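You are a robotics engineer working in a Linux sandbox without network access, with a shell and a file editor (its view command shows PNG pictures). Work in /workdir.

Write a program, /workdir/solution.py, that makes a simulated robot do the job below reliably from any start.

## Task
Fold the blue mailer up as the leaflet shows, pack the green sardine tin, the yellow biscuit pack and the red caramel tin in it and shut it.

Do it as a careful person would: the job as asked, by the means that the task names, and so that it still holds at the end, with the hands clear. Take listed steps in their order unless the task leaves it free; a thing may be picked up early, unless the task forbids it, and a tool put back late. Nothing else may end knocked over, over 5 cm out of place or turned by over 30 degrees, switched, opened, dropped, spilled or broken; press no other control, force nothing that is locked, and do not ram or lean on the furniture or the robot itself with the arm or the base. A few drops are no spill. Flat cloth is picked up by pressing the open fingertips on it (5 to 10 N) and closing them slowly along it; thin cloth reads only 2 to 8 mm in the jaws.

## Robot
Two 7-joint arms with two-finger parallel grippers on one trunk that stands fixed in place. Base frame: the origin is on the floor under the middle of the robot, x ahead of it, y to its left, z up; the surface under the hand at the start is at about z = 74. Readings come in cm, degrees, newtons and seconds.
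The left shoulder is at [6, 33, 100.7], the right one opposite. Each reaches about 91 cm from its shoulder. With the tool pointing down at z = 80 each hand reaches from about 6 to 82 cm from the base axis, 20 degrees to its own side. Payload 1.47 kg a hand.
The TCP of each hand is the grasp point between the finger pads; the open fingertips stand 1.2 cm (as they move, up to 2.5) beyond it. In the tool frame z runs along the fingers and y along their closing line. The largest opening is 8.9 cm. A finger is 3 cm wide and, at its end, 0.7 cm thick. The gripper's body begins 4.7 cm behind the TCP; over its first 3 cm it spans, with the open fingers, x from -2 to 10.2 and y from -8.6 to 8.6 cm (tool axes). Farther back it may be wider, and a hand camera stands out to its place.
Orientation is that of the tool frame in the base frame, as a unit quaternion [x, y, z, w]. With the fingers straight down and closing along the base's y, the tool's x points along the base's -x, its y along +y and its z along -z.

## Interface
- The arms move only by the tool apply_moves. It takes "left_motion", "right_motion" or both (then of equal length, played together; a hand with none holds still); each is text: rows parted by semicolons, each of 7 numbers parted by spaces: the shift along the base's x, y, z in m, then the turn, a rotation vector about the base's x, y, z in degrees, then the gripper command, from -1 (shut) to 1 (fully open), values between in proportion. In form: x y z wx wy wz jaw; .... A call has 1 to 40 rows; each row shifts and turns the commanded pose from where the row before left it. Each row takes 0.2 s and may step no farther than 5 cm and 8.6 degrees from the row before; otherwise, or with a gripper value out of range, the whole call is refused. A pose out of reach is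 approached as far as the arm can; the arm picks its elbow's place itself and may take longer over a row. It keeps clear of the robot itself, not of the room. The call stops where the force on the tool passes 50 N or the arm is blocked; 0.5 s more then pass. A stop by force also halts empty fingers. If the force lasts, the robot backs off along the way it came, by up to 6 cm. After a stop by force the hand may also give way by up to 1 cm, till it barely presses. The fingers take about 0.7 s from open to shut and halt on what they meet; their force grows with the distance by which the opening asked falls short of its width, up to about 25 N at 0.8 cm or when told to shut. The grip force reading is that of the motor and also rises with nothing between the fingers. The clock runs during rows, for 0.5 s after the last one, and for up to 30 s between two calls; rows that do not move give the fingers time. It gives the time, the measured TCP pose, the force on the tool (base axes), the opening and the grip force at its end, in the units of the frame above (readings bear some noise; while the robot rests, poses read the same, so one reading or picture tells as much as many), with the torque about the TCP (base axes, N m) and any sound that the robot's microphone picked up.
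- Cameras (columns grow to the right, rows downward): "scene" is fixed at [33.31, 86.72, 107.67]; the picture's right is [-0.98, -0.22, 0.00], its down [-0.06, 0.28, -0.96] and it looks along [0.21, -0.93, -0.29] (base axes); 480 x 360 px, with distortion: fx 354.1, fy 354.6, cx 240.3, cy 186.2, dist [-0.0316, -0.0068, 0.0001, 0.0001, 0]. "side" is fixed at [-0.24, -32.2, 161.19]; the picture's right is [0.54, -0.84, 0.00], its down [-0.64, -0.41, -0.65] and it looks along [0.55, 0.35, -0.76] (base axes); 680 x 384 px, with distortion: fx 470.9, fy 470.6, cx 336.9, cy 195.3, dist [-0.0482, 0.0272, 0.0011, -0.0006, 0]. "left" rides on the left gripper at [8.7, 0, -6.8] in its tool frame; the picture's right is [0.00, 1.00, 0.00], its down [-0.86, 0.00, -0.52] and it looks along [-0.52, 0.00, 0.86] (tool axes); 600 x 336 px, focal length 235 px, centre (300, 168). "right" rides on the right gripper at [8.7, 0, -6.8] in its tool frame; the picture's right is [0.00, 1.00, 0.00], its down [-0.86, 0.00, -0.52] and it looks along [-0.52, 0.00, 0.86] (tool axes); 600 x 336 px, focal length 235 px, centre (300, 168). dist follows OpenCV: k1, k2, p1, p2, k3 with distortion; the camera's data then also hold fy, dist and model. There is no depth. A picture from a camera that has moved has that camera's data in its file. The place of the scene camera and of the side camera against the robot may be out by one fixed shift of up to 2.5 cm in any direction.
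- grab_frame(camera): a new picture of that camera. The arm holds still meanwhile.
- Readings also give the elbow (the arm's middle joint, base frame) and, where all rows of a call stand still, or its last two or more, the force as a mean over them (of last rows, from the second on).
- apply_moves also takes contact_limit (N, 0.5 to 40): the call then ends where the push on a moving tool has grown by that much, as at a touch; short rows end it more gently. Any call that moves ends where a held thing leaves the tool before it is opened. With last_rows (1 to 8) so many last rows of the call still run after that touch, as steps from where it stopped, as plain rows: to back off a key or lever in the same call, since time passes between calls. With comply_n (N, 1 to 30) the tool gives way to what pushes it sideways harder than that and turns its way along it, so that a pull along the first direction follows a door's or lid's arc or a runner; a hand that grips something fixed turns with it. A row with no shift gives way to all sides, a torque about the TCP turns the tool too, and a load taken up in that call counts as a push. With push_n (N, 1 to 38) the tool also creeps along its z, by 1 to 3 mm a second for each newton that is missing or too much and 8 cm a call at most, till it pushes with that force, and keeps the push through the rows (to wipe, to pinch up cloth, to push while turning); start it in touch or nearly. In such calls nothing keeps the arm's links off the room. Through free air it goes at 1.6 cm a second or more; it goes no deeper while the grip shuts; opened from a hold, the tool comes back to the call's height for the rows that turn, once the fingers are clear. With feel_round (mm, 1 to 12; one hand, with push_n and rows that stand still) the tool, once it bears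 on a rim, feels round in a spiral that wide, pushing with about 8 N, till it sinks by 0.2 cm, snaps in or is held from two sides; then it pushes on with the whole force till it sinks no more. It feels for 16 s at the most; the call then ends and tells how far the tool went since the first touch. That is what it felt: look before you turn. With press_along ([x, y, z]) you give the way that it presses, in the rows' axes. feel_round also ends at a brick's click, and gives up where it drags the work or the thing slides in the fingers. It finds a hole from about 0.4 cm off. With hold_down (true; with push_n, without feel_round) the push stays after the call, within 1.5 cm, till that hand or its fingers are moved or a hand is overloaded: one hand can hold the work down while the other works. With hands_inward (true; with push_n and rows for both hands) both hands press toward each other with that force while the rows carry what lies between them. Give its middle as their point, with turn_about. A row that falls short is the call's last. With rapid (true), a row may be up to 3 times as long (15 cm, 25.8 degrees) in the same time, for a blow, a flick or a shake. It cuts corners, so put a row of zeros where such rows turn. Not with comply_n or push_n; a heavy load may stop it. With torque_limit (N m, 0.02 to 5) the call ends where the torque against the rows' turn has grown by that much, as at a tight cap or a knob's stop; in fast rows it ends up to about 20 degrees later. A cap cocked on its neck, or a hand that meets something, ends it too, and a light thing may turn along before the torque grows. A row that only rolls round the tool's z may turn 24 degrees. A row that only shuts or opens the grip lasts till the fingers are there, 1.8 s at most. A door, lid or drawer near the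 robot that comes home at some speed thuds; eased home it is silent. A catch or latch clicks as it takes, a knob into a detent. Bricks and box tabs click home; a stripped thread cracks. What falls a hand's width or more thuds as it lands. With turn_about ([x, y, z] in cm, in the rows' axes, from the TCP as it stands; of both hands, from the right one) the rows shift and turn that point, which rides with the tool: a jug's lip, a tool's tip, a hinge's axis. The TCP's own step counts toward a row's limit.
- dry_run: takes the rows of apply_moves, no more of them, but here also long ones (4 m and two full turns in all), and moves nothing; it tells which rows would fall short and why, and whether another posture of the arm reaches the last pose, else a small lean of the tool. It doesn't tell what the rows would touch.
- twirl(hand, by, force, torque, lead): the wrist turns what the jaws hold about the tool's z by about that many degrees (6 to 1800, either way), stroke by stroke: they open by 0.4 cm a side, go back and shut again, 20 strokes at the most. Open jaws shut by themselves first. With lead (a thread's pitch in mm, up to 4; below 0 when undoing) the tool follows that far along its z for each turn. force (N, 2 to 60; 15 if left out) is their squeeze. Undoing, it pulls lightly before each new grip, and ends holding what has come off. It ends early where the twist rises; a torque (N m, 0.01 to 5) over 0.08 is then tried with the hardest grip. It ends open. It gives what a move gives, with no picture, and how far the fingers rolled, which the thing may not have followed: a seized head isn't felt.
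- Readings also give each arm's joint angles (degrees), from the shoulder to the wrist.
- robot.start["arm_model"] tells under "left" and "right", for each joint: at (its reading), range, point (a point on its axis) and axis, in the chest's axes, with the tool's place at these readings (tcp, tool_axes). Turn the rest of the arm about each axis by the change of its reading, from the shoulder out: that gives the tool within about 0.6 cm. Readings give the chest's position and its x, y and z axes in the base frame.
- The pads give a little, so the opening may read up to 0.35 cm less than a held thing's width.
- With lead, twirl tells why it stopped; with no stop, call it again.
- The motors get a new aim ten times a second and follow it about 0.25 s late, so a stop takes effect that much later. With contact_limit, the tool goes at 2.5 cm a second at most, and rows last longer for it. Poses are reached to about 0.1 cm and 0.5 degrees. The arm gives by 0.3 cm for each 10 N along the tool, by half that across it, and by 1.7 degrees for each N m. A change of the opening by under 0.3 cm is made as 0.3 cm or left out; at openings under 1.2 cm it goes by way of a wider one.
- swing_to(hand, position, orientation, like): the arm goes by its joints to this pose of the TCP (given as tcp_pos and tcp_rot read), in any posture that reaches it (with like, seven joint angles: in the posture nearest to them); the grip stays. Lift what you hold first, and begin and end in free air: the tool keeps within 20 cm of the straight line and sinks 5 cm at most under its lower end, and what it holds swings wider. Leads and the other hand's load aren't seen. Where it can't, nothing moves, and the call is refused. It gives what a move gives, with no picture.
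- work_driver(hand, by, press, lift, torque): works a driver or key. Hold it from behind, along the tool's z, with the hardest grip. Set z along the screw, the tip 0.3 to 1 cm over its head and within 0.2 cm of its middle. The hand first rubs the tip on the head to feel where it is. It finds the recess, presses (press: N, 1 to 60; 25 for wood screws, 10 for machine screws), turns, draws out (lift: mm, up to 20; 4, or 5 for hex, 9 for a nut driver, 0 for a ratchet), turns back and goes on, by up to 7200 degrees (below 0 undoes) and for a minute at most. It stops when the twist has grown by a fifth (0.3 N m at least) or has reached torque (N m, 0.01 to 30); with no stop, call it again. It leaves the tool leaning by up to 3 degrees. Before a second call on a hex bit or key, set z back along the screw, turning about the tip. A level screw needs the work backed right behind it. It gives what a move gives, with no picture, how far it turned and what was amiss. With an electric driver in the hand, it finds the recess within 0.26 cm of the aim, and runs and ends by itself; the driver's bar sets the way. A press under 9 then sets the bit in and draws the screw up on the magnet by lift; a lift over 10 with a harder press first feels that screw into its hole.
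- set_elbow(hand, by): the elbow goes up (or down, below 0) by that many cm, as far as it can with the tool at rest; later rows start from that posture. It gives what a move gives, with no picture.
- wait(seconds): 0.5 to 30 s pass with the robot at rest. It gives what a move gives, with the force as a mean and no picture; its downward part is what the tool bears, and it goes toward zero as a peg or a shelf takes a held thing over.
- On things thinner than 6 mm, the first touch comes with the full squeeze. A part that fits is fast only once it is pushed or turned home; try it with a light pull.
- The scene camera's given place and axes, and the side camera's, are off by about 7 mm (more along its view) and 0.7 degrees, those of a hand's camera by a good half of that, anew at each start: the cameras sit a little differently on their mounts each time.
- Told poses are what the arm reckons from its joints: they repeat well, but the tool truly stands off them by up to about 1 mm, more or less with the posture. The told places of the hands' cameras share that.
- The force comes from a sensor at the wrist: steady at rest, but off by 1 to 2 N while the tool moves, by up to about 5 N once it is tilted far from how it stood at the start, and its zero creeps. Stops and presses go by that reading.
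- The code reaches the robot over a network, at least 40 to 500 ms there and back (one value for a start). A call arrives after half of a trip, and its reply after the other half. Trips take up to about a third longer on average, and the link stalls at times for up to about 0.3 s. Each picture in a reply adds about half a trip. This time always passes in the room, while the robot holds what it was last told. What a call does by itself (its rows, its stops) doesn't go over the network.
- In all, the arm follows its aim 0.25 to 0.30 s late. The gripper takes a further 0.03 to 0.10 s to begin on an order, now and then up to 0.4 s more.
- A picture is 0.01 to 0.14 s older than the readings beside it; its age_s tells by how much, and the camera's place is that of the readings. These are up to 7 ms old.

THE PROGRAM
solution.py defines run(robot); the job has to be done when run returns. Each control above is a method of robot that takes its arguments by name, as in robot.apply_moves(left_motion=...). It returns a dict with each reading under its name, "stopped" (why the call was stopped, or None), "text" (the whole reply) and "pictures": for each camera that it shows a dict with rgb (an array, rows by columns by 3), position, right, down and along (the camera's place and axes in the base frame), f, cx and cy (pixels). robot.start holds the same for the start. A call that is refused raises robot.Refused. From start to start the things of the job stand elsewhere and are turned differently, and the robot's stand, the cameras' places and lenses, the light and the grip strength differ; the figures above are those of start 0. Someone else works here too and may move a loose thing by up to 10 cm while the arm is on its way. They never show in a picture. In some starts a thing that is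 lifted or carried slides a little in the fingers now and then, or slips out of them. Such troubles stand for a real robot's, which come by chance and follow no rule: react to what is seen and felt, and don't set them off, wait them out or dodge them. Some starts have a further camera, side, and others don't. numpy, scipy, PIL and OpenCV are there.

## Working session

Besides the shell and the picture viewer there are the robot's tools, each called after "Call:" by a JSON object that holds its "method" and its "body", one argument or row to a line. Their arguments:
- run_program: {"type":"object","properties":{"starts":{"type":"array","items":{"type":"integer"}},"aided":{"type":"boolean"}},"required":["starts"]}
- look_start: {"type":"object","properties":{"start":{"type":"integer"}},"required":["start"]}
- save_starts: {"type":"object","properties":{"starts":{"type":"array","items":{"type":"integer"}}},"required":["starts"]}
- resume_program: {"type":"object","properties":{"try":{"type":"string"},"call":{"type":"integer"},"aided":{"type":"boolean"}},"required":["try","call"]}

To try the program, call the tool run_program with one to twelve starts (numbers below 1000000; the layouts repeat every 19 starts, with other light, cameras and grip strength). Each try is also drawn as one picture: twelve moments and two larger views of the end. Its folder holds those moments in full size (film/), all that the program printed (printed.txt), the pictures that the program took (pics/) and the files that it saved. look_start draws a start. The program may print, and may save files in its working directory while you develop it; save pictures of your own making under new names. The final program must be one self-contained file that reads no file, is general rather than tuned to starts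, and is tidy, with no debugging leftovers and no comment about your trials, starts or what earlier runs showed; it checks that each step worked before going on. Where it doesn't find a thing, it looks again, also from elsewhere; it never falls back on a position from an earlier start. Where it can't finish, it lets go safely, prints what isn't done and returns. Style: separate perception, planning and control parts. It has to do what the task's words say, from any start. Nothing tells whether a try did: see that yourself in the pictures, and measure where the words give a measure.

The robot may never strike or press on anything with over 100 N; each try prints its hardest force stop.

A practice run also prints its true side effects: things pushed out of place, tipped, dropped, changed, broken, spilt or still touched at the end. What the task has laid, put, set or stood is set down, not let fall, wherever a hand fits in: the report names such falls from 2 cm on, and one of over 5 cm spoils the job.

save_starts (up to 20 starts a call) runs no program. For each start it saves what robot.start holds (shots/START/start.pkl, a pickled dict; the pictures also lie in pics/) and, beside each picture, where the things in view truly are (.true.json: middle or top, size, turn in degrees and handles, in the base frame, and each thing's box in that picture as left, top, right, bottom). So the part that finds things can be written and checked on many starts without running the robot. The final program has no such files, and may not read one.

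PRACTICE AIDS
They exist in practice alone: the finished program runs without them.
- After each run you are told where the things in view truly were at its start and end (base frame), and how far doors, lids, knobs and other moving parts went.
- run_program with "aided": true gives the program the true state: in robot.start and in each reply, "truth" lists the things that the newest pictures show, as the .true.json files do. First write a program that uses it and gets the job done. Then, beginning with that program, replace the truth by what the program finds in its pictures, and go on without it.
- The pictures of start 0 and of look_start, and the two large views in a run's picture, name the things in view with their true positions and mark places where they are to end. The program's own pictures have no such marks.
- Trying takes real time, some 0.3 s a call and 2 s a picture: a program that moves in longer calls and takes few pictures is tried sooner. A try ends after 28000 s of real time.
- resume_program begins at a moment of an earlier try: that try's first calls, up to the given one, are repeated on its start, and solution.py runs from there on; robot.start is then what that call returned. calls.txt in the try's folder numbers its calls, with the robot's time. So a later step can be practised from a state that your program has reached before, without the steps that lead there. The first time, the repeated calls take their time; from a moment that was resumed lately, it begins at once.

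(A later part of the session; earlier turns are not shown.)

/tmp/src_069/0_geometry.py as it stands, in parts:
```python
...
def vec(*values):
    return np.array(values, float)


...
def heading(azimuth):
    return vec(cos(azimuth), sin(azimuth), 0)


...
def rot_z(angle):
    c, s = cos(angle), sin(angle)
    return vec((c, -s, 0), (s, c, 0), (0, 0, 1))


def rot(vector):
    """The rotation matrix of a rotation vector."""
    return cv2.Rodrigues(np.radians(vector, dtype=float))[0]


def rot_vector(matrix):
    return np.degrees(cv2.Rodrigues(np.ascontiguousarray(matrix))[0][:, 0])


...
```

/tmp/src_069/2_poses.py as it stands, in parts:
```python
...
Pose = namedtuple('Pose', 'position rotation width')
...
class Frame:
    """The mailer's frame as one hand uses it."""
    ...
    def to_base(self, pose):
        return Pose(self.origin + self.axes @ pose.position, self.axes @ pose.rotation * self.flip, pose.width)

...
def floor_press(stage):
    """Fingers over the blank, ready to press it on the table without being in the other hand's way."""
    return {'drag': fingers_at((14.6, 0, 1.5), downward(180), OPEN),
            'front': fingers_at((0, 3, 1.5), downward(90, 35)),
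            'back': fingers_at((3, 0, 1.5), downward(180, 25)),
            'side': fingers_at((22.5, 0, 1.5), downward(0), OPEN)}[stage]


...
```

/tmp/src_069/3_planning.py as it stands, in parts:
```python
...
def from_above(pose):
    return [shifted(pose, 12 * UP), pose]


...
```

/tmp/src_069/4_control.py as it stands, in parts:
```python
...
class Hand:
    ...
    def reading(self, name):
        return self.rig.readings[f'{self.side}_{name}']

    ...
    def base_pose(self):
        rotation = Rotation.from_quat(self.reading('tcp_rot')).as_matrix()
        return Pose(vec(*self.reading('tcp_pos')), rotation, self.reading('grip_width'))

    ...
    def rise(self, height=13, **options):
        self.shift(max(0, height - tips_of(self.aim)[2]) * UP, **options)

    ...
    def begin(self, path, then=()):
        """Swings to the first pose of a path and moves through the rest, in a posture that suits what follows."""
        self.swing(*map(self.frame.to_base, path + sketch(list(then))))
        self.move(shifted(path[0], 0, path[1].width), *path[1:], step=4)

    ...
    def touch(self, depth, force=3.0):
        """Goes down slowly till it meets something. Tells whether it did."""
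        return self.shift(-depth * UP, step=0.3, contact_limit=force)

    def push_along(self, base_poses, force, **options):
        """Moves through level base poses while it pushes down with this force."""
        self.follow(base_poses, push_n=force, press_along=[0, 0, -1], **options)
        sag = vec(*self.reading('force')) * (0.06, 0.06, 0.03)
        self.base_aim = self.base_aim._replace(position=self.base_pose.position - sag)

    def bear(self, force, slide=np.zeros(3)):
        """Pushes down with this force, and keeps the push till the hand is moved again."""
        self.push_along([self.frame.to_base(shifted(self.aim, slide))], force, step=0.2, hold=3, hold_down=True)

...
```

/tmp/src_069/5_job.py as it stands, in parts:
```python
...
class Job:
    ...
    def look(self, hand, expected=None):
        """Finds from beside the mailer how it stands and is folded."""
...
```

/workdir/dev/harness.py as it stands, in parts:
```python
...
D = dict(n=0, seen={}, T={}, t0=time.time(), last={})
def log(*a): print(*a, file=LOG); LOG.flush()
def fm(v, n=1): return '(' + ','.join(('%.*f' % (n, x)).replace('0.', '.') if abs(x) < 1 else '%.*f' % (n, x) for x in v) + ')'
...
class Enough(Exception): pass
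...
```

```bash
cd /workdir && ./V 069_start24 258 300 150; echo ....; ./V 069_start25 260 282 150; echo ....; ./V 069_start16 283 312 150
```

```text
 fit#258 0.80 n155 err(.18,.06) -0.1 rt 80/85 ri 101/94 (0.1s)
==== pack_sardine_tin at #258 t=629 real=1319
#259 pack r:(21.8,-7.9,24.8) f(0,0,0) w4.03
#260 approa r:(50.2,9.9,9.9) f(0,0,0) q[5,7,-4,127,1,46,-30]
#261 approa r:(50.2,9.9,11.0) f(0,0,0) w8.61
 good#262 sar err(.18,-.05,.00) 0
#263 approa r:(49.9,9.1,4.3) f(0,0,0) w7.59
 good#264 sar err(.21,-.02,.00) -1
#265 approa r:(50.0,9.1,4.3) f(0,-1,0) w7.59
#266 pick r:(50.0,9.1,1.0) f(0,0,1) w7.59 | !! r13 TOUCH
#267 pick r:(50.0,9.1,1.7) f(0,0,-1) w5.59
#268 pick r:(50.0,9.1,5.1) f(0,-1,-1) w5.59 | sar(49.8,9.2,5.7) y125 t0 
#269 pick r:(23.9,-5.1,5.1) f(0,-1,-1) w5.59 | sar(23.9,-5.2,5.6) y90 t0 
 fit#270 0.82 n31 err(.02,.12) -0.3 rt 80/85 ri 101/94 (0.1s)
#271 set_do r:(13.0,-3.3,10.5) f(0,0,0) w5.15 | sar(17.2,-4.2,1.0) y78 t0 !! heard: thud / r9 LEFT
#272 set_do r:(2.0,-2.4,10.5) f(0,0,0) w5.15
#273 set_do r:(2.0,-2.4,10.5) f(0,0,0) w5.15
 fit#274 0.84 n102 err(.19,.04) -0.2 lt 80/89 rt 80/85 ri 101/94 (0.1s)
#275 look_i r:(1.8,-2.4,10.5) f(0,0,0) w5.15
#276 look_i r:(-.1,1.1,6.0) f(0,0,0) w0.00
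 fit#277 0.96 n89 err(.13,-.01) -0.1 lt 79/89 li 101/91 rt 80/85 ri 101/94 (0.1s)
 good#277 sar MISS
#278 pack r:(.0,1.0,13.0) f(0,-1,0) w0.00
#279 pack r:(25.9,-10.0,21.9) f(0,-1,0) w0.00
#280 pack r:(25.9,-10.0,21.9) f(0,0,0) w0.00
#281 search r:(45.8,-5.9,25.8) f(0,0,0) q[12,-32,0,137,0,75,-152]
 good#282 sar err(.16,-.03,.00) 1
 station (46.9,19.0,-95.1) -> (41.0,28.0,-83.0) 6.3s
#283 hold r:(26.0,-10.0,21.8) f(0,0,0) q[38,-15,4,130,1,65,137]
#284 hold r:(6.5,-6.7,14.1) f(0,0,0) w5.51
#285 hold r:(6.5,-6.7,14.0) f(0,-1,0) w5.51
#286 hold r:(6.5,-6.7,5.0) f(0,-1,0) w5.51
#287 hold r:(6.4,-6.7,5.1) f(0,-1,3) w0.29
#288 make_w l:(42.1,-12.7,24.8) f(0,0,0) q[-40,-9,-2,119,-1,70,48]
#289 hold r:(-.7,-11.8,5.0) f(1,-1,4) w0.29 | box(41.0,28.1,74.2) y-83 t0 
#290 hold r:(6.4,-6.6,5.1) f(4,-3,10) w0.29
#291 look l:(22.0,-8.1,24.8) f(0,-1,0) q[-34,-37,1,142,0,75,139] r:f(2,-2,9)
 fit#292 0.66 n130 err(.06,.12) 0.0 li 101/91 rt 80/85 ri 101/94 (0.1s)
#293 place_ l:(34.1,.9,24.8) f(0,0,0) q[-40,-8,-2,119,0,70,48] r:f(2,-2,10)
#294 place_ r:(6.6,-6.8,4.4) f(-1,-1,0) w4.00
#295 place_ r:(6.6,-6.8,12.6) f(0,-1,0) w4.00
#296 place_ r:(26.3,-10.3,21.6) f(0,-1,0) w4.00
#297 look r:(22.0,-8.0,24.8) f(0,-1,0) q[45,2,7,108,0,71,-150]
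 fit#298 0.80 n156 err(.18,.02) 0.1 lt 80/89 rt 80/85 ri 101/94 (0.1s)
#299 approa r:(25.6,-2.9,9.9) f(0,-1,0) q[42,13,3,119,-1,48,-119]
#300 approa r:(25.6,-2.9,11.0) f(0,-1,0) w8.63
....
 fit#260 0.81 n157 err(-.03,.26) -0.3 rt 80/86 ri 101/93 (0.1s)
==== pack_sardine_tin at #260 t=634 real=1338
#261 pack r:(22.1,-8.2,24.8) f(0,0,0) w4.04
#262 approa r:(24.7,-5.1,10.9) f(-1,0,0) q[-20,23,62,118,-25,54,-160]
#263 approa r:(24.7,-5.1,12.0) f(-1,0,0) w8.64
 good#264 sar err(-.49,.73,-1.00) -0
#265 pack r:(24.7,-5.1,11.6) f(-1,0,0) w7.63
#266 pack r:(24.7,-5.2,13.0) f(0,0,0) w7.63
 station (45.0,22.3,-77.1) -> None 5.7s
TROUBLE there is no place where the arms reach the mailer
#270 clear_ l:(40.2,2.0,24.8) f(0,0,0) w4.00
#271 clear_ l:(40.2,2.0,24.8) f(0,0,0) q[-40,-8,-1,119,0,70,48]
#272 clear_ r:(24.7,-5.2,20.9) f(-1,0,0) w7.63
#273 clear_ r:(24.7,-5.2,24.0) f(0,0,0) w7.63
#274 clear_ r:(39.4,-16.2,25.6) f(0,0,0) q[22,-26,1,134,0,72,112]
 fit#276 0.71 n210 err(-.01,.14) 0.1 rt 79/86 (0.2s)
#277 look l:(22.0,-7.9,24.8) f(0,0,0) q[-49,-45,22,144,16,79,143]
 fit#278 0.65 n136 err(.15,.05) -0.5 L 27/-1 lw -8/-1 (0.1s)
#279 look r:(22.0,-8.0,25.6) f(-1,0,0) q[41,0,1,109,0,71,-166]
 fit#280 0.95 n203 err(-.04,.18) -0.2 rt 80/86 ri 101/93 (0.1s)
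==== pack_sardine_tin_again at #280 t=669 real=1377
#281 pack r:(22.1,-8.3,25.6) f(-1,0,0) w7.63
 station (45.0,22.2,-77.1) -> None 5.6s
TROUBLE there is no place where the arms reach the mailer
....
 fit#283 0.79 n155 err(.33,.10) 0.1 rt 80/87 ri 101/92 (0.1s)
==== pack_sardine_tin at #283 t=670 real=1356
#284 pack r:(21.7,-8.0,24.9) f(0,0,0) w4.03
#285 approa r:(50.6,20.3,10.9) f(0,0,0) q[-1,24,1,101,0,55,-114]
#286 approa r:(50.6,20.3,12.0) f(0,0,0) w8.66
 good#287 sar err(.19,-.05,.00) 0
#288 approa r:(50.4,20.2,4.3) f(0,0,0) w7.62 | sar(51.9,17.8,2.0) y30 t0 
 good#289 sar err(.17,-.21,.00) -0
#290 pack r:(50.4,20.2,4.3) f(0,0,0) w7.62
#291 pack r:(50.4,20.1,13.0) f(-1,0,0) w7.62
#292 approa r:(52.1,17.5,11.7) f(0,1,0) q[-3,19,2,109,-1,53,-116]
#293 approa r:(52.1,17.5,12.0) f(0,0,0) w8.66
 good#294 sar err(.18,-.11,.00) -0
#295 approa r:(52.1,17.7,4.3) f(0,0,0) w7.62
 good#296 sar err(.16,-.16,.00) 0
#297 approa r:(52.1,17.7,4.3) f(0,0,0) w7.62
#298 pick r:(52.1,17.6,2.9) f(0,1,1) w7.62 | !! r7 TOUCH
#299 pack r:(52.1,17.6,2.9) f(0,0,0) w7.62
#300 pack r:(52.1,17.5,13.0) f(0,0,0) w7.62
#301 search r:(45.6,-6.0,26.6) f(-1,0,0) q[12,-32,1,137,0,75,-153]
 good#302 sar err(.36,-.11,.00) 0
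#303 approa r:(52.2,17.5,11.6) f(0,0,0) q[-2,19,0,109,0,52,-117]
#304 approa r:(52.2,17.5,12.1) f(0,0,0) w8.66
 good#305 sar err(.18,-.10,.00) -0
#306 approa r:(52.0,17.7,4.3) f(0,0,0) w7.62
 good#307 sar err(.17,-.21,.00) 0
#308 approa r:(52.0,17.5,4.3) f(0,0,0) w7.62
#309 pick r:(52.0,17.5,2.9) f(0,0,1) w7.62 | !! r7 TOUCH
#310 pack r:(52.0,17.5,2.9) f(0,0,0) w7.62
#311 pack r:(52.1,17.5,13.0) f(0,0,0) w7.62
#312 search r:(45.6,-6.0,26.5) f(0,1,0) q[12,-32,1,137,0,75,-153]
```

```bash
cd /workdir && ./V 069_start24 300 350 150; echo ...;  ./V 069_start24 485 503 150
```

```text
#300 approa r:(25.6,-2.9,11.0) f(0,-1,0) w8.63
 good#301 sar err(.10,-.00,.00) -0
#302 approa r:(25.5,-2.8,3.4) f(0,0,0) w7.64
 good#303 sar err(.14,.03,.00) 0
#304 approa r:(25.5,-2.8,3.3) f(0,-1,0) w7.64
#305 pick r:(25.6,-2.8,-.0) f(0,-1,1) w7.64 | !! r13 TOUCH
#306 pick r:(25.6,-2.8,.7) f(0,0,-1) w5.59
#307 pick r:(25.7,-2.8,5.1) f(0,-1,-1) w5.59 | sar(25.6,-2.9,5.7) y66 t0 
#308 pick r:(24.0,-5.0,5.0) f(0,-1,-1) w5.59 | sar(24.0,-5.0,5.6) y89 t0 
 fit#309 0.84 n32 err(.01,.08) -0.1 rt 80/85 ri 101/94 (0.1s)
#310 set_do r:(10.8,-3.1,10.5) f(0,-1,0) w5.07 | sar(15.0,-3.4,1.0) y92 t0 !! heard: thud / r10 LEFT
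#311 set_do r:(2.0,-2.5,10.6) f(0,0,0) w5.07
#312 set_do r:(2.0,-2.5,10.5) f(0,-1,0) w5.07
 fit#313 0.85 n103 err(.17,-.05) 0.0 lt 80/89 rt 80/85 ri 101/94 (0.1s)
#314 look_i r:(1.8,-2.4,10.5) f(0,-1,0) w5.07
#315 look_i r:(-.1,1.1,6.0) f(0,-1,0) w0.00
 fit#316 0.96 n89 err(.10,-.03) -0.0 lt 80/89 li 101/91 rt 79/85 ri 101/94 (0.1s)
 good#316 sar MISS
#317 pack r:(.1,1.0,13.0) f(0,-1,0) w0.00
#318 pack r:(26.1,-10.0,22.0) f(0,-1,0) w0.00
#319 pack r:(26.0,-10.0,22.0) f(0,-1,0) w0.00
#320 search r:(53.1,-10.3,25.8) f(0,-1,1) q[13,-32,0,137,0,75,-152]
 good#321 sar err(1.05,-.61,1.00) -0
#322 search r:(64.4,-.6,25.8) f(0,-1,0) q[-2,-11,-2,120,-1,72,-103]
 good#323 sar err(37.58,1.93,.00) 22
#324 search r:(46.5,1.5,25.8) f(0,-1,0) q[15,-6,4,114,0,72,19]
 good#325 sar err(36.47,4.43,1.00) 22
#326 approa r:(51.3,1.1,10.9) f(0,-1,0) q[13,1,1,133,0,46,-17]
#327 approa r:(51.3,1.1,12.0) f(0,-1,0) w8.63
 good#328 sar err(36.36,4.59,1.00) 22
#329 approa r:(51.2,1.2,4.3) f(0,-1,0) w7.64
 good#330 sar MISS
#331 pack r:(51.2,1.2,4.3) f(0,0,0) w7.64
#332 pack r:(51.2,1.3,13.0) f(0,-1,0) w7.64
#333 search r:(53.2,-10.3,26.5) f(0,-1,0) q[13,-32,0,137,0,75,-152]
 good#334 sar err(37.50,1.99,1.00) 21
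#335 approa r:(52.4,-1.4,11.7) f(0,0,0) q[8,-4,4,138,1,46,-18]
#336 approa r:(52.4,-1.4,12.0) f(0,0,0) w8.63
 good#337 sar err(36.51,4.40,1.00) 22
#338 approa r:(51.3,1.0,4.3) f(0,-1,0) w7.64
 good#339 sar MISS
#340 pack r:(51.4,1.0,4.3) f(0,0,0) w7.64
#341 pack r:(51.3,1.1,13.0) f(0,-1,0) w7.64
#342 search r:(53.2,-10.4,26.5) f(0,-1,0) q[13,-32,0,137,0,75,-152]
 good#343 sar err(.02,-.03,.00) -1
#344 search r:(64.4,-.6,26.5) f(0,-1,0) q[-2,-11,-2,120,0,71,-104]
 good#345 sar MISS
#346 search r:(46.5,1.5,26.5) f(0,-1,0) q[15,-6,5,115,0,72,20]
 good#347 sar err(36.47,4.43,1.00) 22
#348 approa r:(51.4,1.1,11.7) f(0,0,0) q[12,0,1,133,0,46,-17]
#349 approa r:(51.4,1.1,12.0) f(0,0,0) w8.63
 good#350 sar err(37.26,1.83,1.00) 22
...
 good#485 sar err(1.58,-.44,1.00) -2
 station (41.0,27.9,-83.1) -> None 6.0s
TROUBLE there is no place where the arms reach the mailer
#489 clear_ l:(22.2,-7.9,24.8) f(0,0,0) w3.95
#490 clear_ l:(34.3,1.1,24.8) f(0,0,0) q[-40,-8,-2,119,0,70,48]
#491 clear_ r:(46.4,1.4,26.6) f(0,0,0) w7.59
#492 clear_ r:(41.3,-8.1,25.5) f(0,0,0) q[32,-21,-1,130,0,70,121]
 fit#494 0.64 n197 err(.09,-.16) -0.3 lt 81/89 li 101/91 rt 72/85 (0.2s)
#495 look l:(22.0,-8.0,24.8) f(0,0,0) q[-34,-37,1,142,0,75,138]
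 fit#496 0.62 n168 err(.07,-.03) -0.0 L 30/-1 lfe 84/90 lt 81/89 li 101/91 (0.1s)
#497 look r:(22.0,-8.0,25.5) f(0,-1,0) q[52,2,0,108,0,71,-150]
 fit#498 0.89 n222 err(.28,-.08) 0.3 lt 82/89 li 101/91 rt 73/85 ri 99/94 (0.1s)
==== pack_sardine_tin_again at #498 t=1020 real=1754
#499 pack r:(21.8,-8.0,25.5) f(0,-1,0) w7.59
 station (41.0,27.9,-82.9) -> None 6.8s
TROUBLE there is no place where the arms reach the mailer
#503 clear_ l:(22.2,-7.9,24.8) f(0,0,0) w3.95
```

```bash
cd /workdir && python3 - <<'E'
import cv2, numpy as np, glob
f = lambda r, n: cv2.imread(glob.glob(f'runs/069_{r}/p{n:03d}_*.png')[0])
ims = [f('start24', n) for n in (321, 323, 328, 330)] + [f('start25', 264), f('start16', 297 - 1)]
cv2.imwrite('/tmp/a.png', np.vstack([np.hstack(ims[i:i+2]) for i in (0, 2, 4)]))
E
```

```text
(no output)
```

View /tmp/a.png

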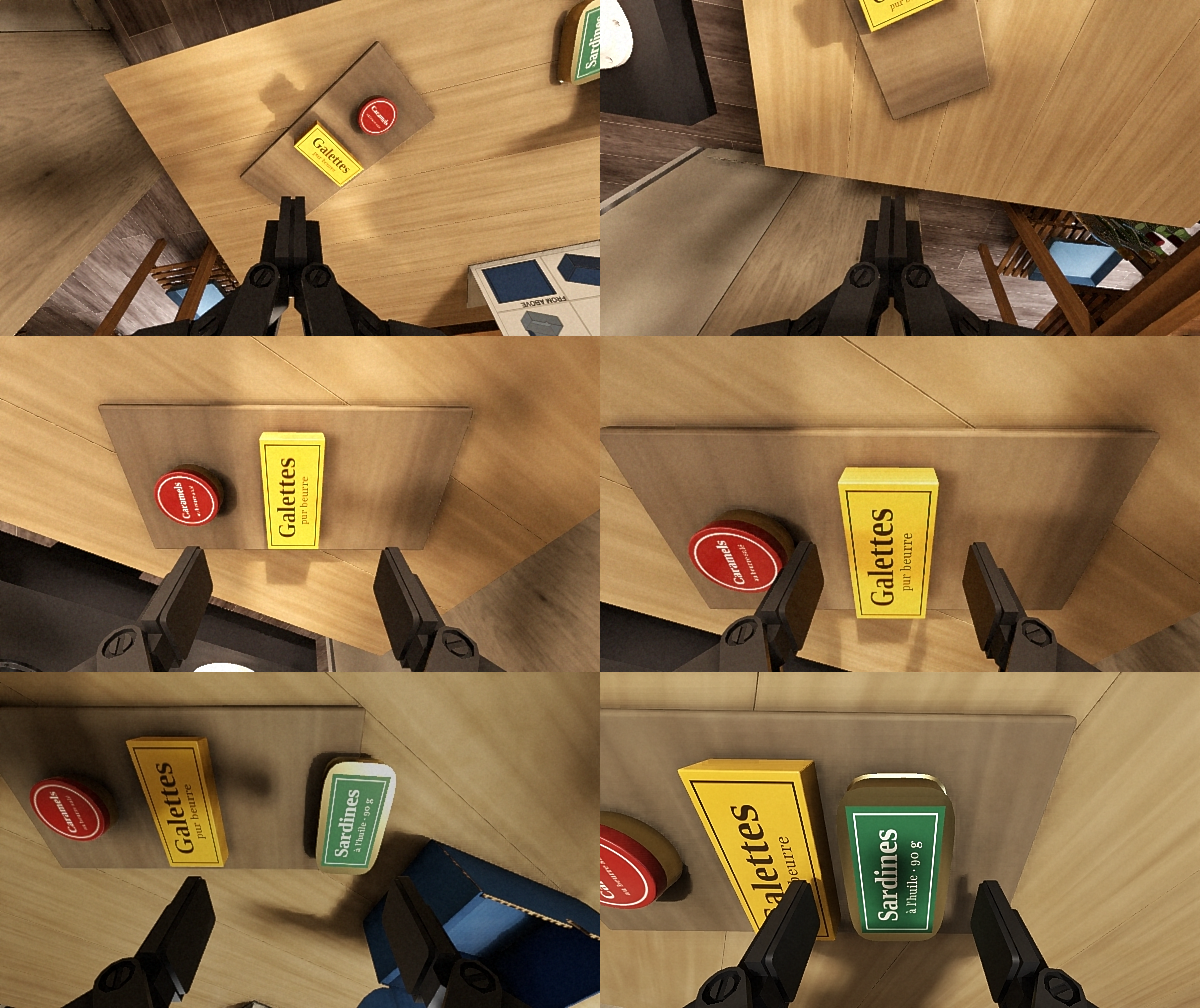

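```bash
cd /workdir && cat > dev/extra.py <<'E'
def experiment(self):
    h = self.left
    def tell(t):
        m = vec(*h.reading('moment')) @ h.base_pose.rotation; f = vec(*h.reading('force')) @ h.base_pose.rotation
        log('   >>', t, 'moment(tool)', fm(m, 2), 'force(tool)', fm(f, 1), 'tilt', fm(rot_vector(h.base_pose.rotation @ h.base_aim.rotation.T) @ h.base_pose.rotation, 2), 'yaw %.1f' % D['T']['blue mailer']['yaw'])
    for force, level in ((14, False), (28, False), (14, True), (24, True)):
        self.look(h)
        spot = floor_press('drag')
        h.begin(from_above(spot)); tell('free')
        zero = vec(*h.reading('moment'))
        h.touch(2.5, 4); tell('touch')
        h.bear(force); tell('bear')
        if level:
            for _ in range(2):
                x = h.base_aim.rotation[:, 0]; m = (vec(*h.reading('moment')) - zero) @ x
                h.push_along([h.base_aim._replace(rotation=rot(2.0 * m * x) @ h.base_aim.rotation)], force, hold=3, hold_down=True); tell('level')
        sign = 1 if force < 20 else -1
        h.push_along([h.base_aim._replace(rotation=rot_z(sign * a) @ h.base_aim.rotation) for a in range(2, 13, 2)], force, hold=2); tell('turned')
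        h.rise()
    self.look(h); tell('end')
    raise Enough()
experiment.__name__ = 'fold_front_wall'
Job.fold_front_wall = experiment
E
./B none 069_start20 fold_front_wall
```

```text
runs/069_start20
==== fold_front_wall at #19 t=46 real=69
==== fold_front_wall_again at #87 t=252 real=351
==== fold_front_wall_again at #155 t=454 real=623
==== fold_front_wall_again at #223 t=652 real=875
```

Call:
{"method": "resume_program", "body": {
  "try": "069_start20",
  "call": 19,
  "aided": true
}}

```text
start 20: the program ran to its end; ended at 144 s after 42 calls; force stops 0; side effects: none; picture: runs/070_start20/film.png
truly, at the start (base frame, cm): blue mailer middle [34.1, 29.2, 74.1], turned -95.0 degrees; green sardine tin middle [55.8, -9.6, 76.0], turned 99.0 degrees; blue mailer inside top [34.5, 29.1, 74.3], turned -95.0 degrees; yellow biscuit pack middle [46.4, -11.1, 76.0], turned 99.0 degrees; red caramel tin middle [37.2, -12.5, 76.0], turned 99.0 degrees; blue mailer back wall middle [44.5, 28.3, 74.1], turned to 0.0 degrees (shut 90.0, open 0.0); blue mailer lid middle [54.7, 27.4, 74.1], turned to 0.0 degrees (shut 90.0, open 0.0); blue mailer left back ear middle [45.5, 41.8, 74.1], turned to 0.0 degrees (shut 90.0, open 0.0); blue mailer right back ear middle [43.2, 14.8, 74.1], turned to 0.0 degrees (shut 90.0, open 0.0); blue mailer left lid wing middle [55.8, 39.9, 74.2], turned to 0.0 degrees (shut 90.0, open 0.0); blue mailer right lid wing middle [53.7, 14.9, 74.1], turned to 0.0 degrees (shut 90.0, open 0.0); blue mailer left outer wall middle [35.4, 43.7, 74.1], turned to 0.0 degrees (shut 90.0, open 0.0); blue mailer right outer wall middle [32.9, 14.6, 74.1], turned to -0.0 degrees (shut 90.0, open 0.0); blue mailer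 tuck flap middle [64.5, 26.6, 74.2], turned to -0.0 degrees (shut 90.0, open 0.0); blue mailer front wall middle [23.8, 30.0, 74.1], turned to -0.0 degrees (shut 90.0, open 0.0); blue mailer left wall top middle [35.7, 47.8, 74.1], turned to 0.0 degrees (shut 90.0, open 0.0)
truly, at the end (base frame, cm): blue mailer middle [33.9, 29.3, 74.2], turned -97.0 degrees; green sardine tin middle [55.8, -9.6, 76.0], turned 99.0 degrees; blue mailer inside top [34.3, 29.2, 74.3], turned -97.0 degrees; yellow biscuit pack middle [46.4, -11.1, 76.0], turned 99.0 degrees; red caramel tin middle [37.2, -12.5, 76.0], turned 99.0 degrees; blue mailer left inner wall middle [36.6, 51.8, 74.2], turned to -0.0 degrees (shut 90.0, open 0.0); blue mailer left front ear middle [25.3, 43.9, 74.2], turned to 0.0 degrees (shut 90.0, open 0.0); blue mailer left wall top middle [36.1, 47.8, 74.2], turned to 0.2 degrees (shut 90.0, open 0.0); blue mailer left outer wall middle [35.6, 43.8, 74.2], turned to 0.0 degrees (shut 90.0, open 0.0); goods board middle [45.9, -11.1, 74.5], turned 99.0 degrees; blue mailer left back ear middle [45.7, 41.5, 74.2], turned to 0.0 degrees (shut 90.0, open 0.0); blue mailer front wall middle [23.6, 30.5, 74.2], turned to 0.0 degrees (shut 90.0, open 0.0); blue mailer back wall middle [44.3, 28.0, 74.2], turned to -0.0 degrees (shut 90.0, open 0.0); blue mailer left lid wing middle [55.9, 39.3, 74.2], turned to 0.0 degrees (shut 90.0, open 0.0); blue mailer right inner wall middle [31.3, 6.7, 74.2], turned to -0.0 degrees (shut 90.0, open 0.0); blue mailer right front ear middle [22.1, 17.0, 74.2], turned to -0.0 degrees (shut 90.0, open 0.0)
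truly, parts that move: blue mailer back wall turns from 90 (shut) to 0 (open) degrees: 0 at the start, 0 to 0 on the way, -0 at the end; blue mailer lid turns from 90 (shut) to 0 (open) degrees: 0 at the start, 0 to 0 on the way, -0 at the end; blue mailer left back ear turns from 90 (shut) to 0 (open) degrees: 0 at the start, 0 to 0 on the way, 0 at the end; blue mailer right back ear turns from 90 (shut) to 0 (open) degrees: 0 at the start, 0 to 0 on the way, 0 at the end; blue mailer left lid wing turns from 90 (shut) to 0 (open) degrees: 0 at the start, 0 to 0 on the way, 0 at the end; blue mailer right lid wing turns from 90 (shut) to 0 (open) degrees: 0 at the start, 0 to 0 on the way, 0 at the end; blue mailer left outer wall turns from 90 (shut) to 0 (open) degrees: 0 at the start, 0 to 0 on the way, 0 at the end; blue mailer right outer wall turns from 90 (shut) to 0 (open) degrees: -0 at the start, -0 to -0 on the way, 0 at the end
```

```bash
cd /workdir && grep -E ">>|fit|box|Error" runs/070*/log.txt | cut -c1-150
```

```text
#20 look:1389 l:(22.0,-8.0,26.0) f(0,0,-0) q[-41,-37,1,142,0,75,120] | box(34.1,29.2,74.1) y-95 t0 
   fit#21 accept:1380 share 0.88 n246 err(-.04,.02) 0.1  (0.1s)
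   >> free moment(tool) (-.03,.06,-.01) force(tool) (-.5,-.3,-.3) tilt (-.25,-.23,-.21) yaw -95.0
   >> touch moment(tool) (.01,-.00,-.00) force(tool) (.0,.4,-.6) tilt (.00,.00,.00) yaw -95.0
   >> bear moment(tool) (-.06,.04,.01) force(tool) (.7,3.5,-12.7) tilt (-.01,-.16,-.00) yaw -95.0
   >> turned moment(tool) (-.21,.01,.35) force(tool) (-1.3,2.2,-13.6) tilt (-.07,-.10,1.06) yaw -94.0
   fit#30 accept:1380 share 0.88 n248 err(-.02,.01) -0.0  (0.1s)
   >> free moment(tool) (.04,-.01,.00) force(tool) (.1,.3,.5) tilt (-.32,.17,-.09) yaw -94.0
   >> touch moment(tool) (.05,.03,.02) force(tool) (-.1,.3,-.5) tilt (.00,.00,.00) yaw -94.0
   >> bear moment(tool) (-.31,.06,.05) force(tool) (3.4,7.8,-27.9) tilt (-.17,-.16,-.00) yaw -94.0
   >> turned moment(tool) (-.33,.11,-.62) force(tool) (2.7,3.9,-28.3) tilt (.30,-.19,-1.35) yaw -96.0
   fit#39 accept:1380 share 0.88 n244 err(.01,.00) -0.1  (0.1s)
   >> free moment(tool) (.04,.05,.00) force(tool) (-.4,.3,.7) tilt (-.24,.09,.02) yaw -96.0
   >> touch moment(tool) (-.02,.02,.00) force(tool) (-.1,.0,-.6) tilt (.00,.00,.00) yaw -96.0
   >> bear moment(tool) (-.18,.10,.02) force(tool) (1.5,3.8,-13.2) tilt (.00,.00,.00) yaw -96.0
   >> level moment(tool) (-.18,.07,.03) force(tool) (.5,3.1,-12.7) tilt (.43,-.00,-.00) yaw -96.0
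   >> level moment(tool) (.00,.09,.01) force(tool) (.9,2.6,-13.7) tilt (.45,-.22,-.00) yaw -96.0
   >> turned moment(tool) (-.03,-.01,.35) force(tool) (-.9,3.0,-14.0) tilt (.14,-.14,.73) yaw -96.0
   fit#50 accept:1380 share 0.88 n247 err(-.04,-.01) 0.1  (0.1s)
   >> free moment(tool) (.03,-.07,-.00) force(tool) (.4,.2,.6) tilt (-.24,.09,-.00) yaw -96.0
   >> touch moment(tool) (.05,.01,.00) force(tool) (-.1,.5,-.6) tilt (.00,.00,.00) yaw -96.0
   >> bear moment(tool) (-.25,.07,.03) force(tool) (2.6,6.2,-23.0) tilt (-.08,-.08,.08) yaw -96.0
   >> level moment(tool) (-.18,.06,-.01) force(tool) (3.6,4.3,-22.6) tilt (.25,.02,.16) yaw -96.0
   >> level moment(tool) (-.12,.09,.02) force(tool) (3.8,3.8,-23.3) tilt (.43,-.21,.16) yaw -96.0
#57 experiment:2123 l:(14.9,.5,.1) f(2,-2,23) | box(34.0,29.3,74.2) y-97 t0 
   >> turned moment(tool) (.10,.06,-.46) force(tool) (-2.0,2.3,-22.9) tilt (.96,-.29,-1.17) yaw -97.0
   fit#61 accept:1380 share 0.88 n245 err(-.02,-.01) 0.1  (0.0s)
   >> end moment(tool) (-.02,-.02,.00) force(tool) (.1,-.0,.3) tilt (-.15,-.20,-.10) yaw -97.0
```

```bash
cd /workdir && cat > dev/extra.py <<'E'
def experiment(self):
    h = self.left
    for force, radius, per_loop, turn, rows in ((14, 1.5, 12, 24, 12), (14, 1.5, 24, -24, 12), (8, 1.5, 12, 24, 12), (22, 1.5, 12, -24, 12), (14, 1.0, 12, 24, 8), (14, 1.5, 12, -24, 8)):
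        self.look(h); before = dict(self.rig.mailer)
        h.begin(from_above(floor_press('drag')))
        h.touch(2.5, 4)
        a = h.base_aim._replace(position=h.base_aim.position)
        loops = round(abs(turn) / per_loop); n = rows * loops
        poses = [Pose(a.position + radius * (heading(135) + heading(360 * k / rows - 45)), rot_z(turn * k / n) @ a.rotation, a.width) for k in range(n + 1)]
        h.push_along(poses[:1] * 3 + poses, force, step=2)
        h.rise()
        self.rig.mailer['yaw'] += turn / 2
        self.look(h); m = self.rig.mailer
        spot = lambda s: Frame(s, 'left').to_base(floor_press('drag')).position
        log('   >>', force, radius, per_loop, turn, rows, 'turned %.1f' % (m['yaw'] - before['yaw']), 'spot moved', fm(spot(m) - spot(before)))
    raise Enough()
experiment.__name__ = 'fold_front_wall'
Job.fold_front_wall = experiment
E
./B none 069_start20 fold_front_wall >/dev/null
```

```text
(no output)
```

Call:
{"method": "resume_program", "body": {
  "try": "069_start20",
  "call": 19,
  "aided": true
}}

```text
start 20: the program ran to its end; ended at 198 s after 59 calls; force stops 0; side effects: none; picture: runs/071_start20/film.png
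truly, at the start (base frame, cm): blue mailer middle [34.1, 29.2, 74.1], turned -95.0 degrees; green sardine tin middle [55.8, -9.6, 76.0], turned 99.0 degrees; blue mailer inside top [34.5, 29.1, 74.3], turned -95.0 degrees; yellow biscuit pack middle [46.4, -11.1, 76.0], turned 99.0 degrees; red caramel tin middle [37.2, -12.5, 76.0], turned 99.0 degrees; blue mailer back wall middle [44.5, 28.3, 74.1], turned to 0.0 degrees (shut 90.0, open 0.0); blue mailer lid middle [54.7, 27.4, 74.1], turned to 0.0 degrees (shut 90.0, open 0.0); blue mailer left back ear middle [45.5, 41.8, 74.1], turned to 0.0 degrees (shut 90.0, open 0.0); blue mailer right back ear middle [43.2, 14.8, 74.1], turned to 0.0 degrees (shut 90.0, open 0.0); blue mailer left lid wing middle [55.8, 39.9, 74.2], turned to 0.0 degrees (shut 90.0, open 0.0); blue mailer right lid wing middle [53.7, 14.9, 74.1], turned to 0.0 degrees (shut 90.0, open 0.0); blue mailer left outer wall middle [35.4, 43.7, 74.1], turned to 0.0 degrees (shut 90.0, open 0.0); blue mailer right outer wall middle [32.9, 14.6, 74.1], turned to -0.0 degrees (shut 90.0, open 0.0); blue mailer tuck flap middle [64.5, 26.6, 74.2], turned to -0.0 degrees (shut 90.0, open 0.0); blue mailer front wall middle [23.8, 30.0, 74.1], turned to -0.0 degrees (shut 90.0, open 0.0); blue mailer left wall top middle [35.7, 47.8, 74.1], turned to 0.0 degrees (shut 90.0, open 0.0)
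truly, at the end (base frame, cm): blue mailer middle [34.4, 26.9, 74.2], turned -96.0 degrees; green sardine tin middle [55.8, -9.6, 76.0], turned 99.0 degrees; blue mailer inside top [34.8, 26.9, 74.3], turned -96.0 degrees; yellow biscuit pack middle [46.4, -11.1, 76.0], turned 99.0 degrees; red caramel tin middle [37.2, -12.5, 76.0], turned 99.0 degrees; blue mailer left inner wall middle [36.9, 49.5, 74.2], turned to 0.3 degrees (shut 90.0, open 0.0); blue mailer left wall top middle [36.4, 45.5, 74.2], turned to 0.4 degrees (shut 90.0, open 0.0); blue mailer left outer wall middle [36.0, 41.4, 74.1], turned to -0.0 degrees (shut 90.0, open 0.0); blue mailer left front ear middle [25.7, 41.5, 74.2], turned to 0.1 degrees (shut 90.0, open 0.0); blue mailer left back ear middle [46.1, 39.2, 74.2], turned to 0.0 degrees (shut 90.0, open 0.0); goods board middle [45.9, -11.1, 74.5], turned 99.0 degrees; blue mailer front wall middle [24.1, 28.0, 74.2], turned to 0.0 degrees (shut 90.0, open 0.0); blue mailer back wall middle [44.8, 25.8, 74.1], turned to -0.0 degrees (shut 90.0, open 0.0); blue mailer left lid wing middle [56.3, 37.1, 74.2], turned to 0.0 degrees (shut 90.0, open 0.0); blue mailer right inner wall middle [31.9, 4.3, 74.2], turned to 0.0 degrees (shut 90.0, open 0.0); blue mailer lid middle [54.9, 24.7, 74.2], turned to 0.0 degrees (shut 90.0, open 0.0)
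truly, parts that move: blue mailer back wall turns from 90 (shut) to 0 (open) degrees: 0 at the start, 0 to 0 on the way, -0 at the end; blue mailer lid turns from 90 (shut) to 0 (open) degrees: 0 at the start, 0 to 0 on the way, 0 at the end; blue mailer left back ear turns from 90 (shut) to 0 (open) degrees: 0 at the start, 0 to 0 on the way, 0 at the end; blue mailer right back ear turns from 90 (shut) to 0 (open) degrees: 0 at the start, 0 to 0 on the way, 0 at the end; blue mailer left lid wing turns from 90 (shut) to 0 (open) degrees: 0 at the start, 0 to 0 on the way, 0 at the end; blue mailer right lid wing turns from 90 (shut) to 0 (open) degrees: 0 at the start, 0 to 0 on the way, 0 at the end; blue mailer left outer wall turns from 90 (shut) to 0 (open) degrees: 0 at the start, 0 to 0 on the way, -0 at the end; blue mailer right outer wall turns from 90 (shut) to 0 (open) degrees: -0 at the start, -0 to -0 on the way, 0 at the end
```

```bash
cd /workdir && grep -E ">>|Error|TROUBLE" runs/071*/log.txt | cut -c1-150; grep experiment runs/071*/log.txt | sed -n 3,6p | cut -c1-150
```

```text
   >> 14 1.5 12 24 12 turned 17.1 spot moved (.1,-.2,.0)
   >> 14 1.5 24 -24 12 turned -14.4 spot moved (-.1,-.3,.0)
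   >> 8 1.5 12 24 12 turned 12.4 spot moved (.2,-.9,.0)
   >> 22 1.5 12 -24 12 turned -18.6 spot moved (.1,-.3,.0)
   >> 14 1.0 12 24 8 turned 15.4 spot moved (-.1,.1,.0)
   >> 14 1.5 12 -24 8 turned -13.2 spot moved (.2,-.6,.0)
#24 experiment:2111 l:(14.6,-.0,.3) f(-0,-0,0) |  !! stopped in row 6 (left hand): TOUCH
#25 experiment:2115 l:(14.6,-.2,.2) f(-2,-7,17) | box(38.5,29.2,74.2) y-78 t0 
#26 experiment:2116 l:(14.6,-.1,5.6) f(-0,-0,-0) |  !! stopped in row 3 (left hand): the held thing left the tool
#27 experiment:2116 l:(14.6,.3,13.0) f(-0,-0,-1) |  
```

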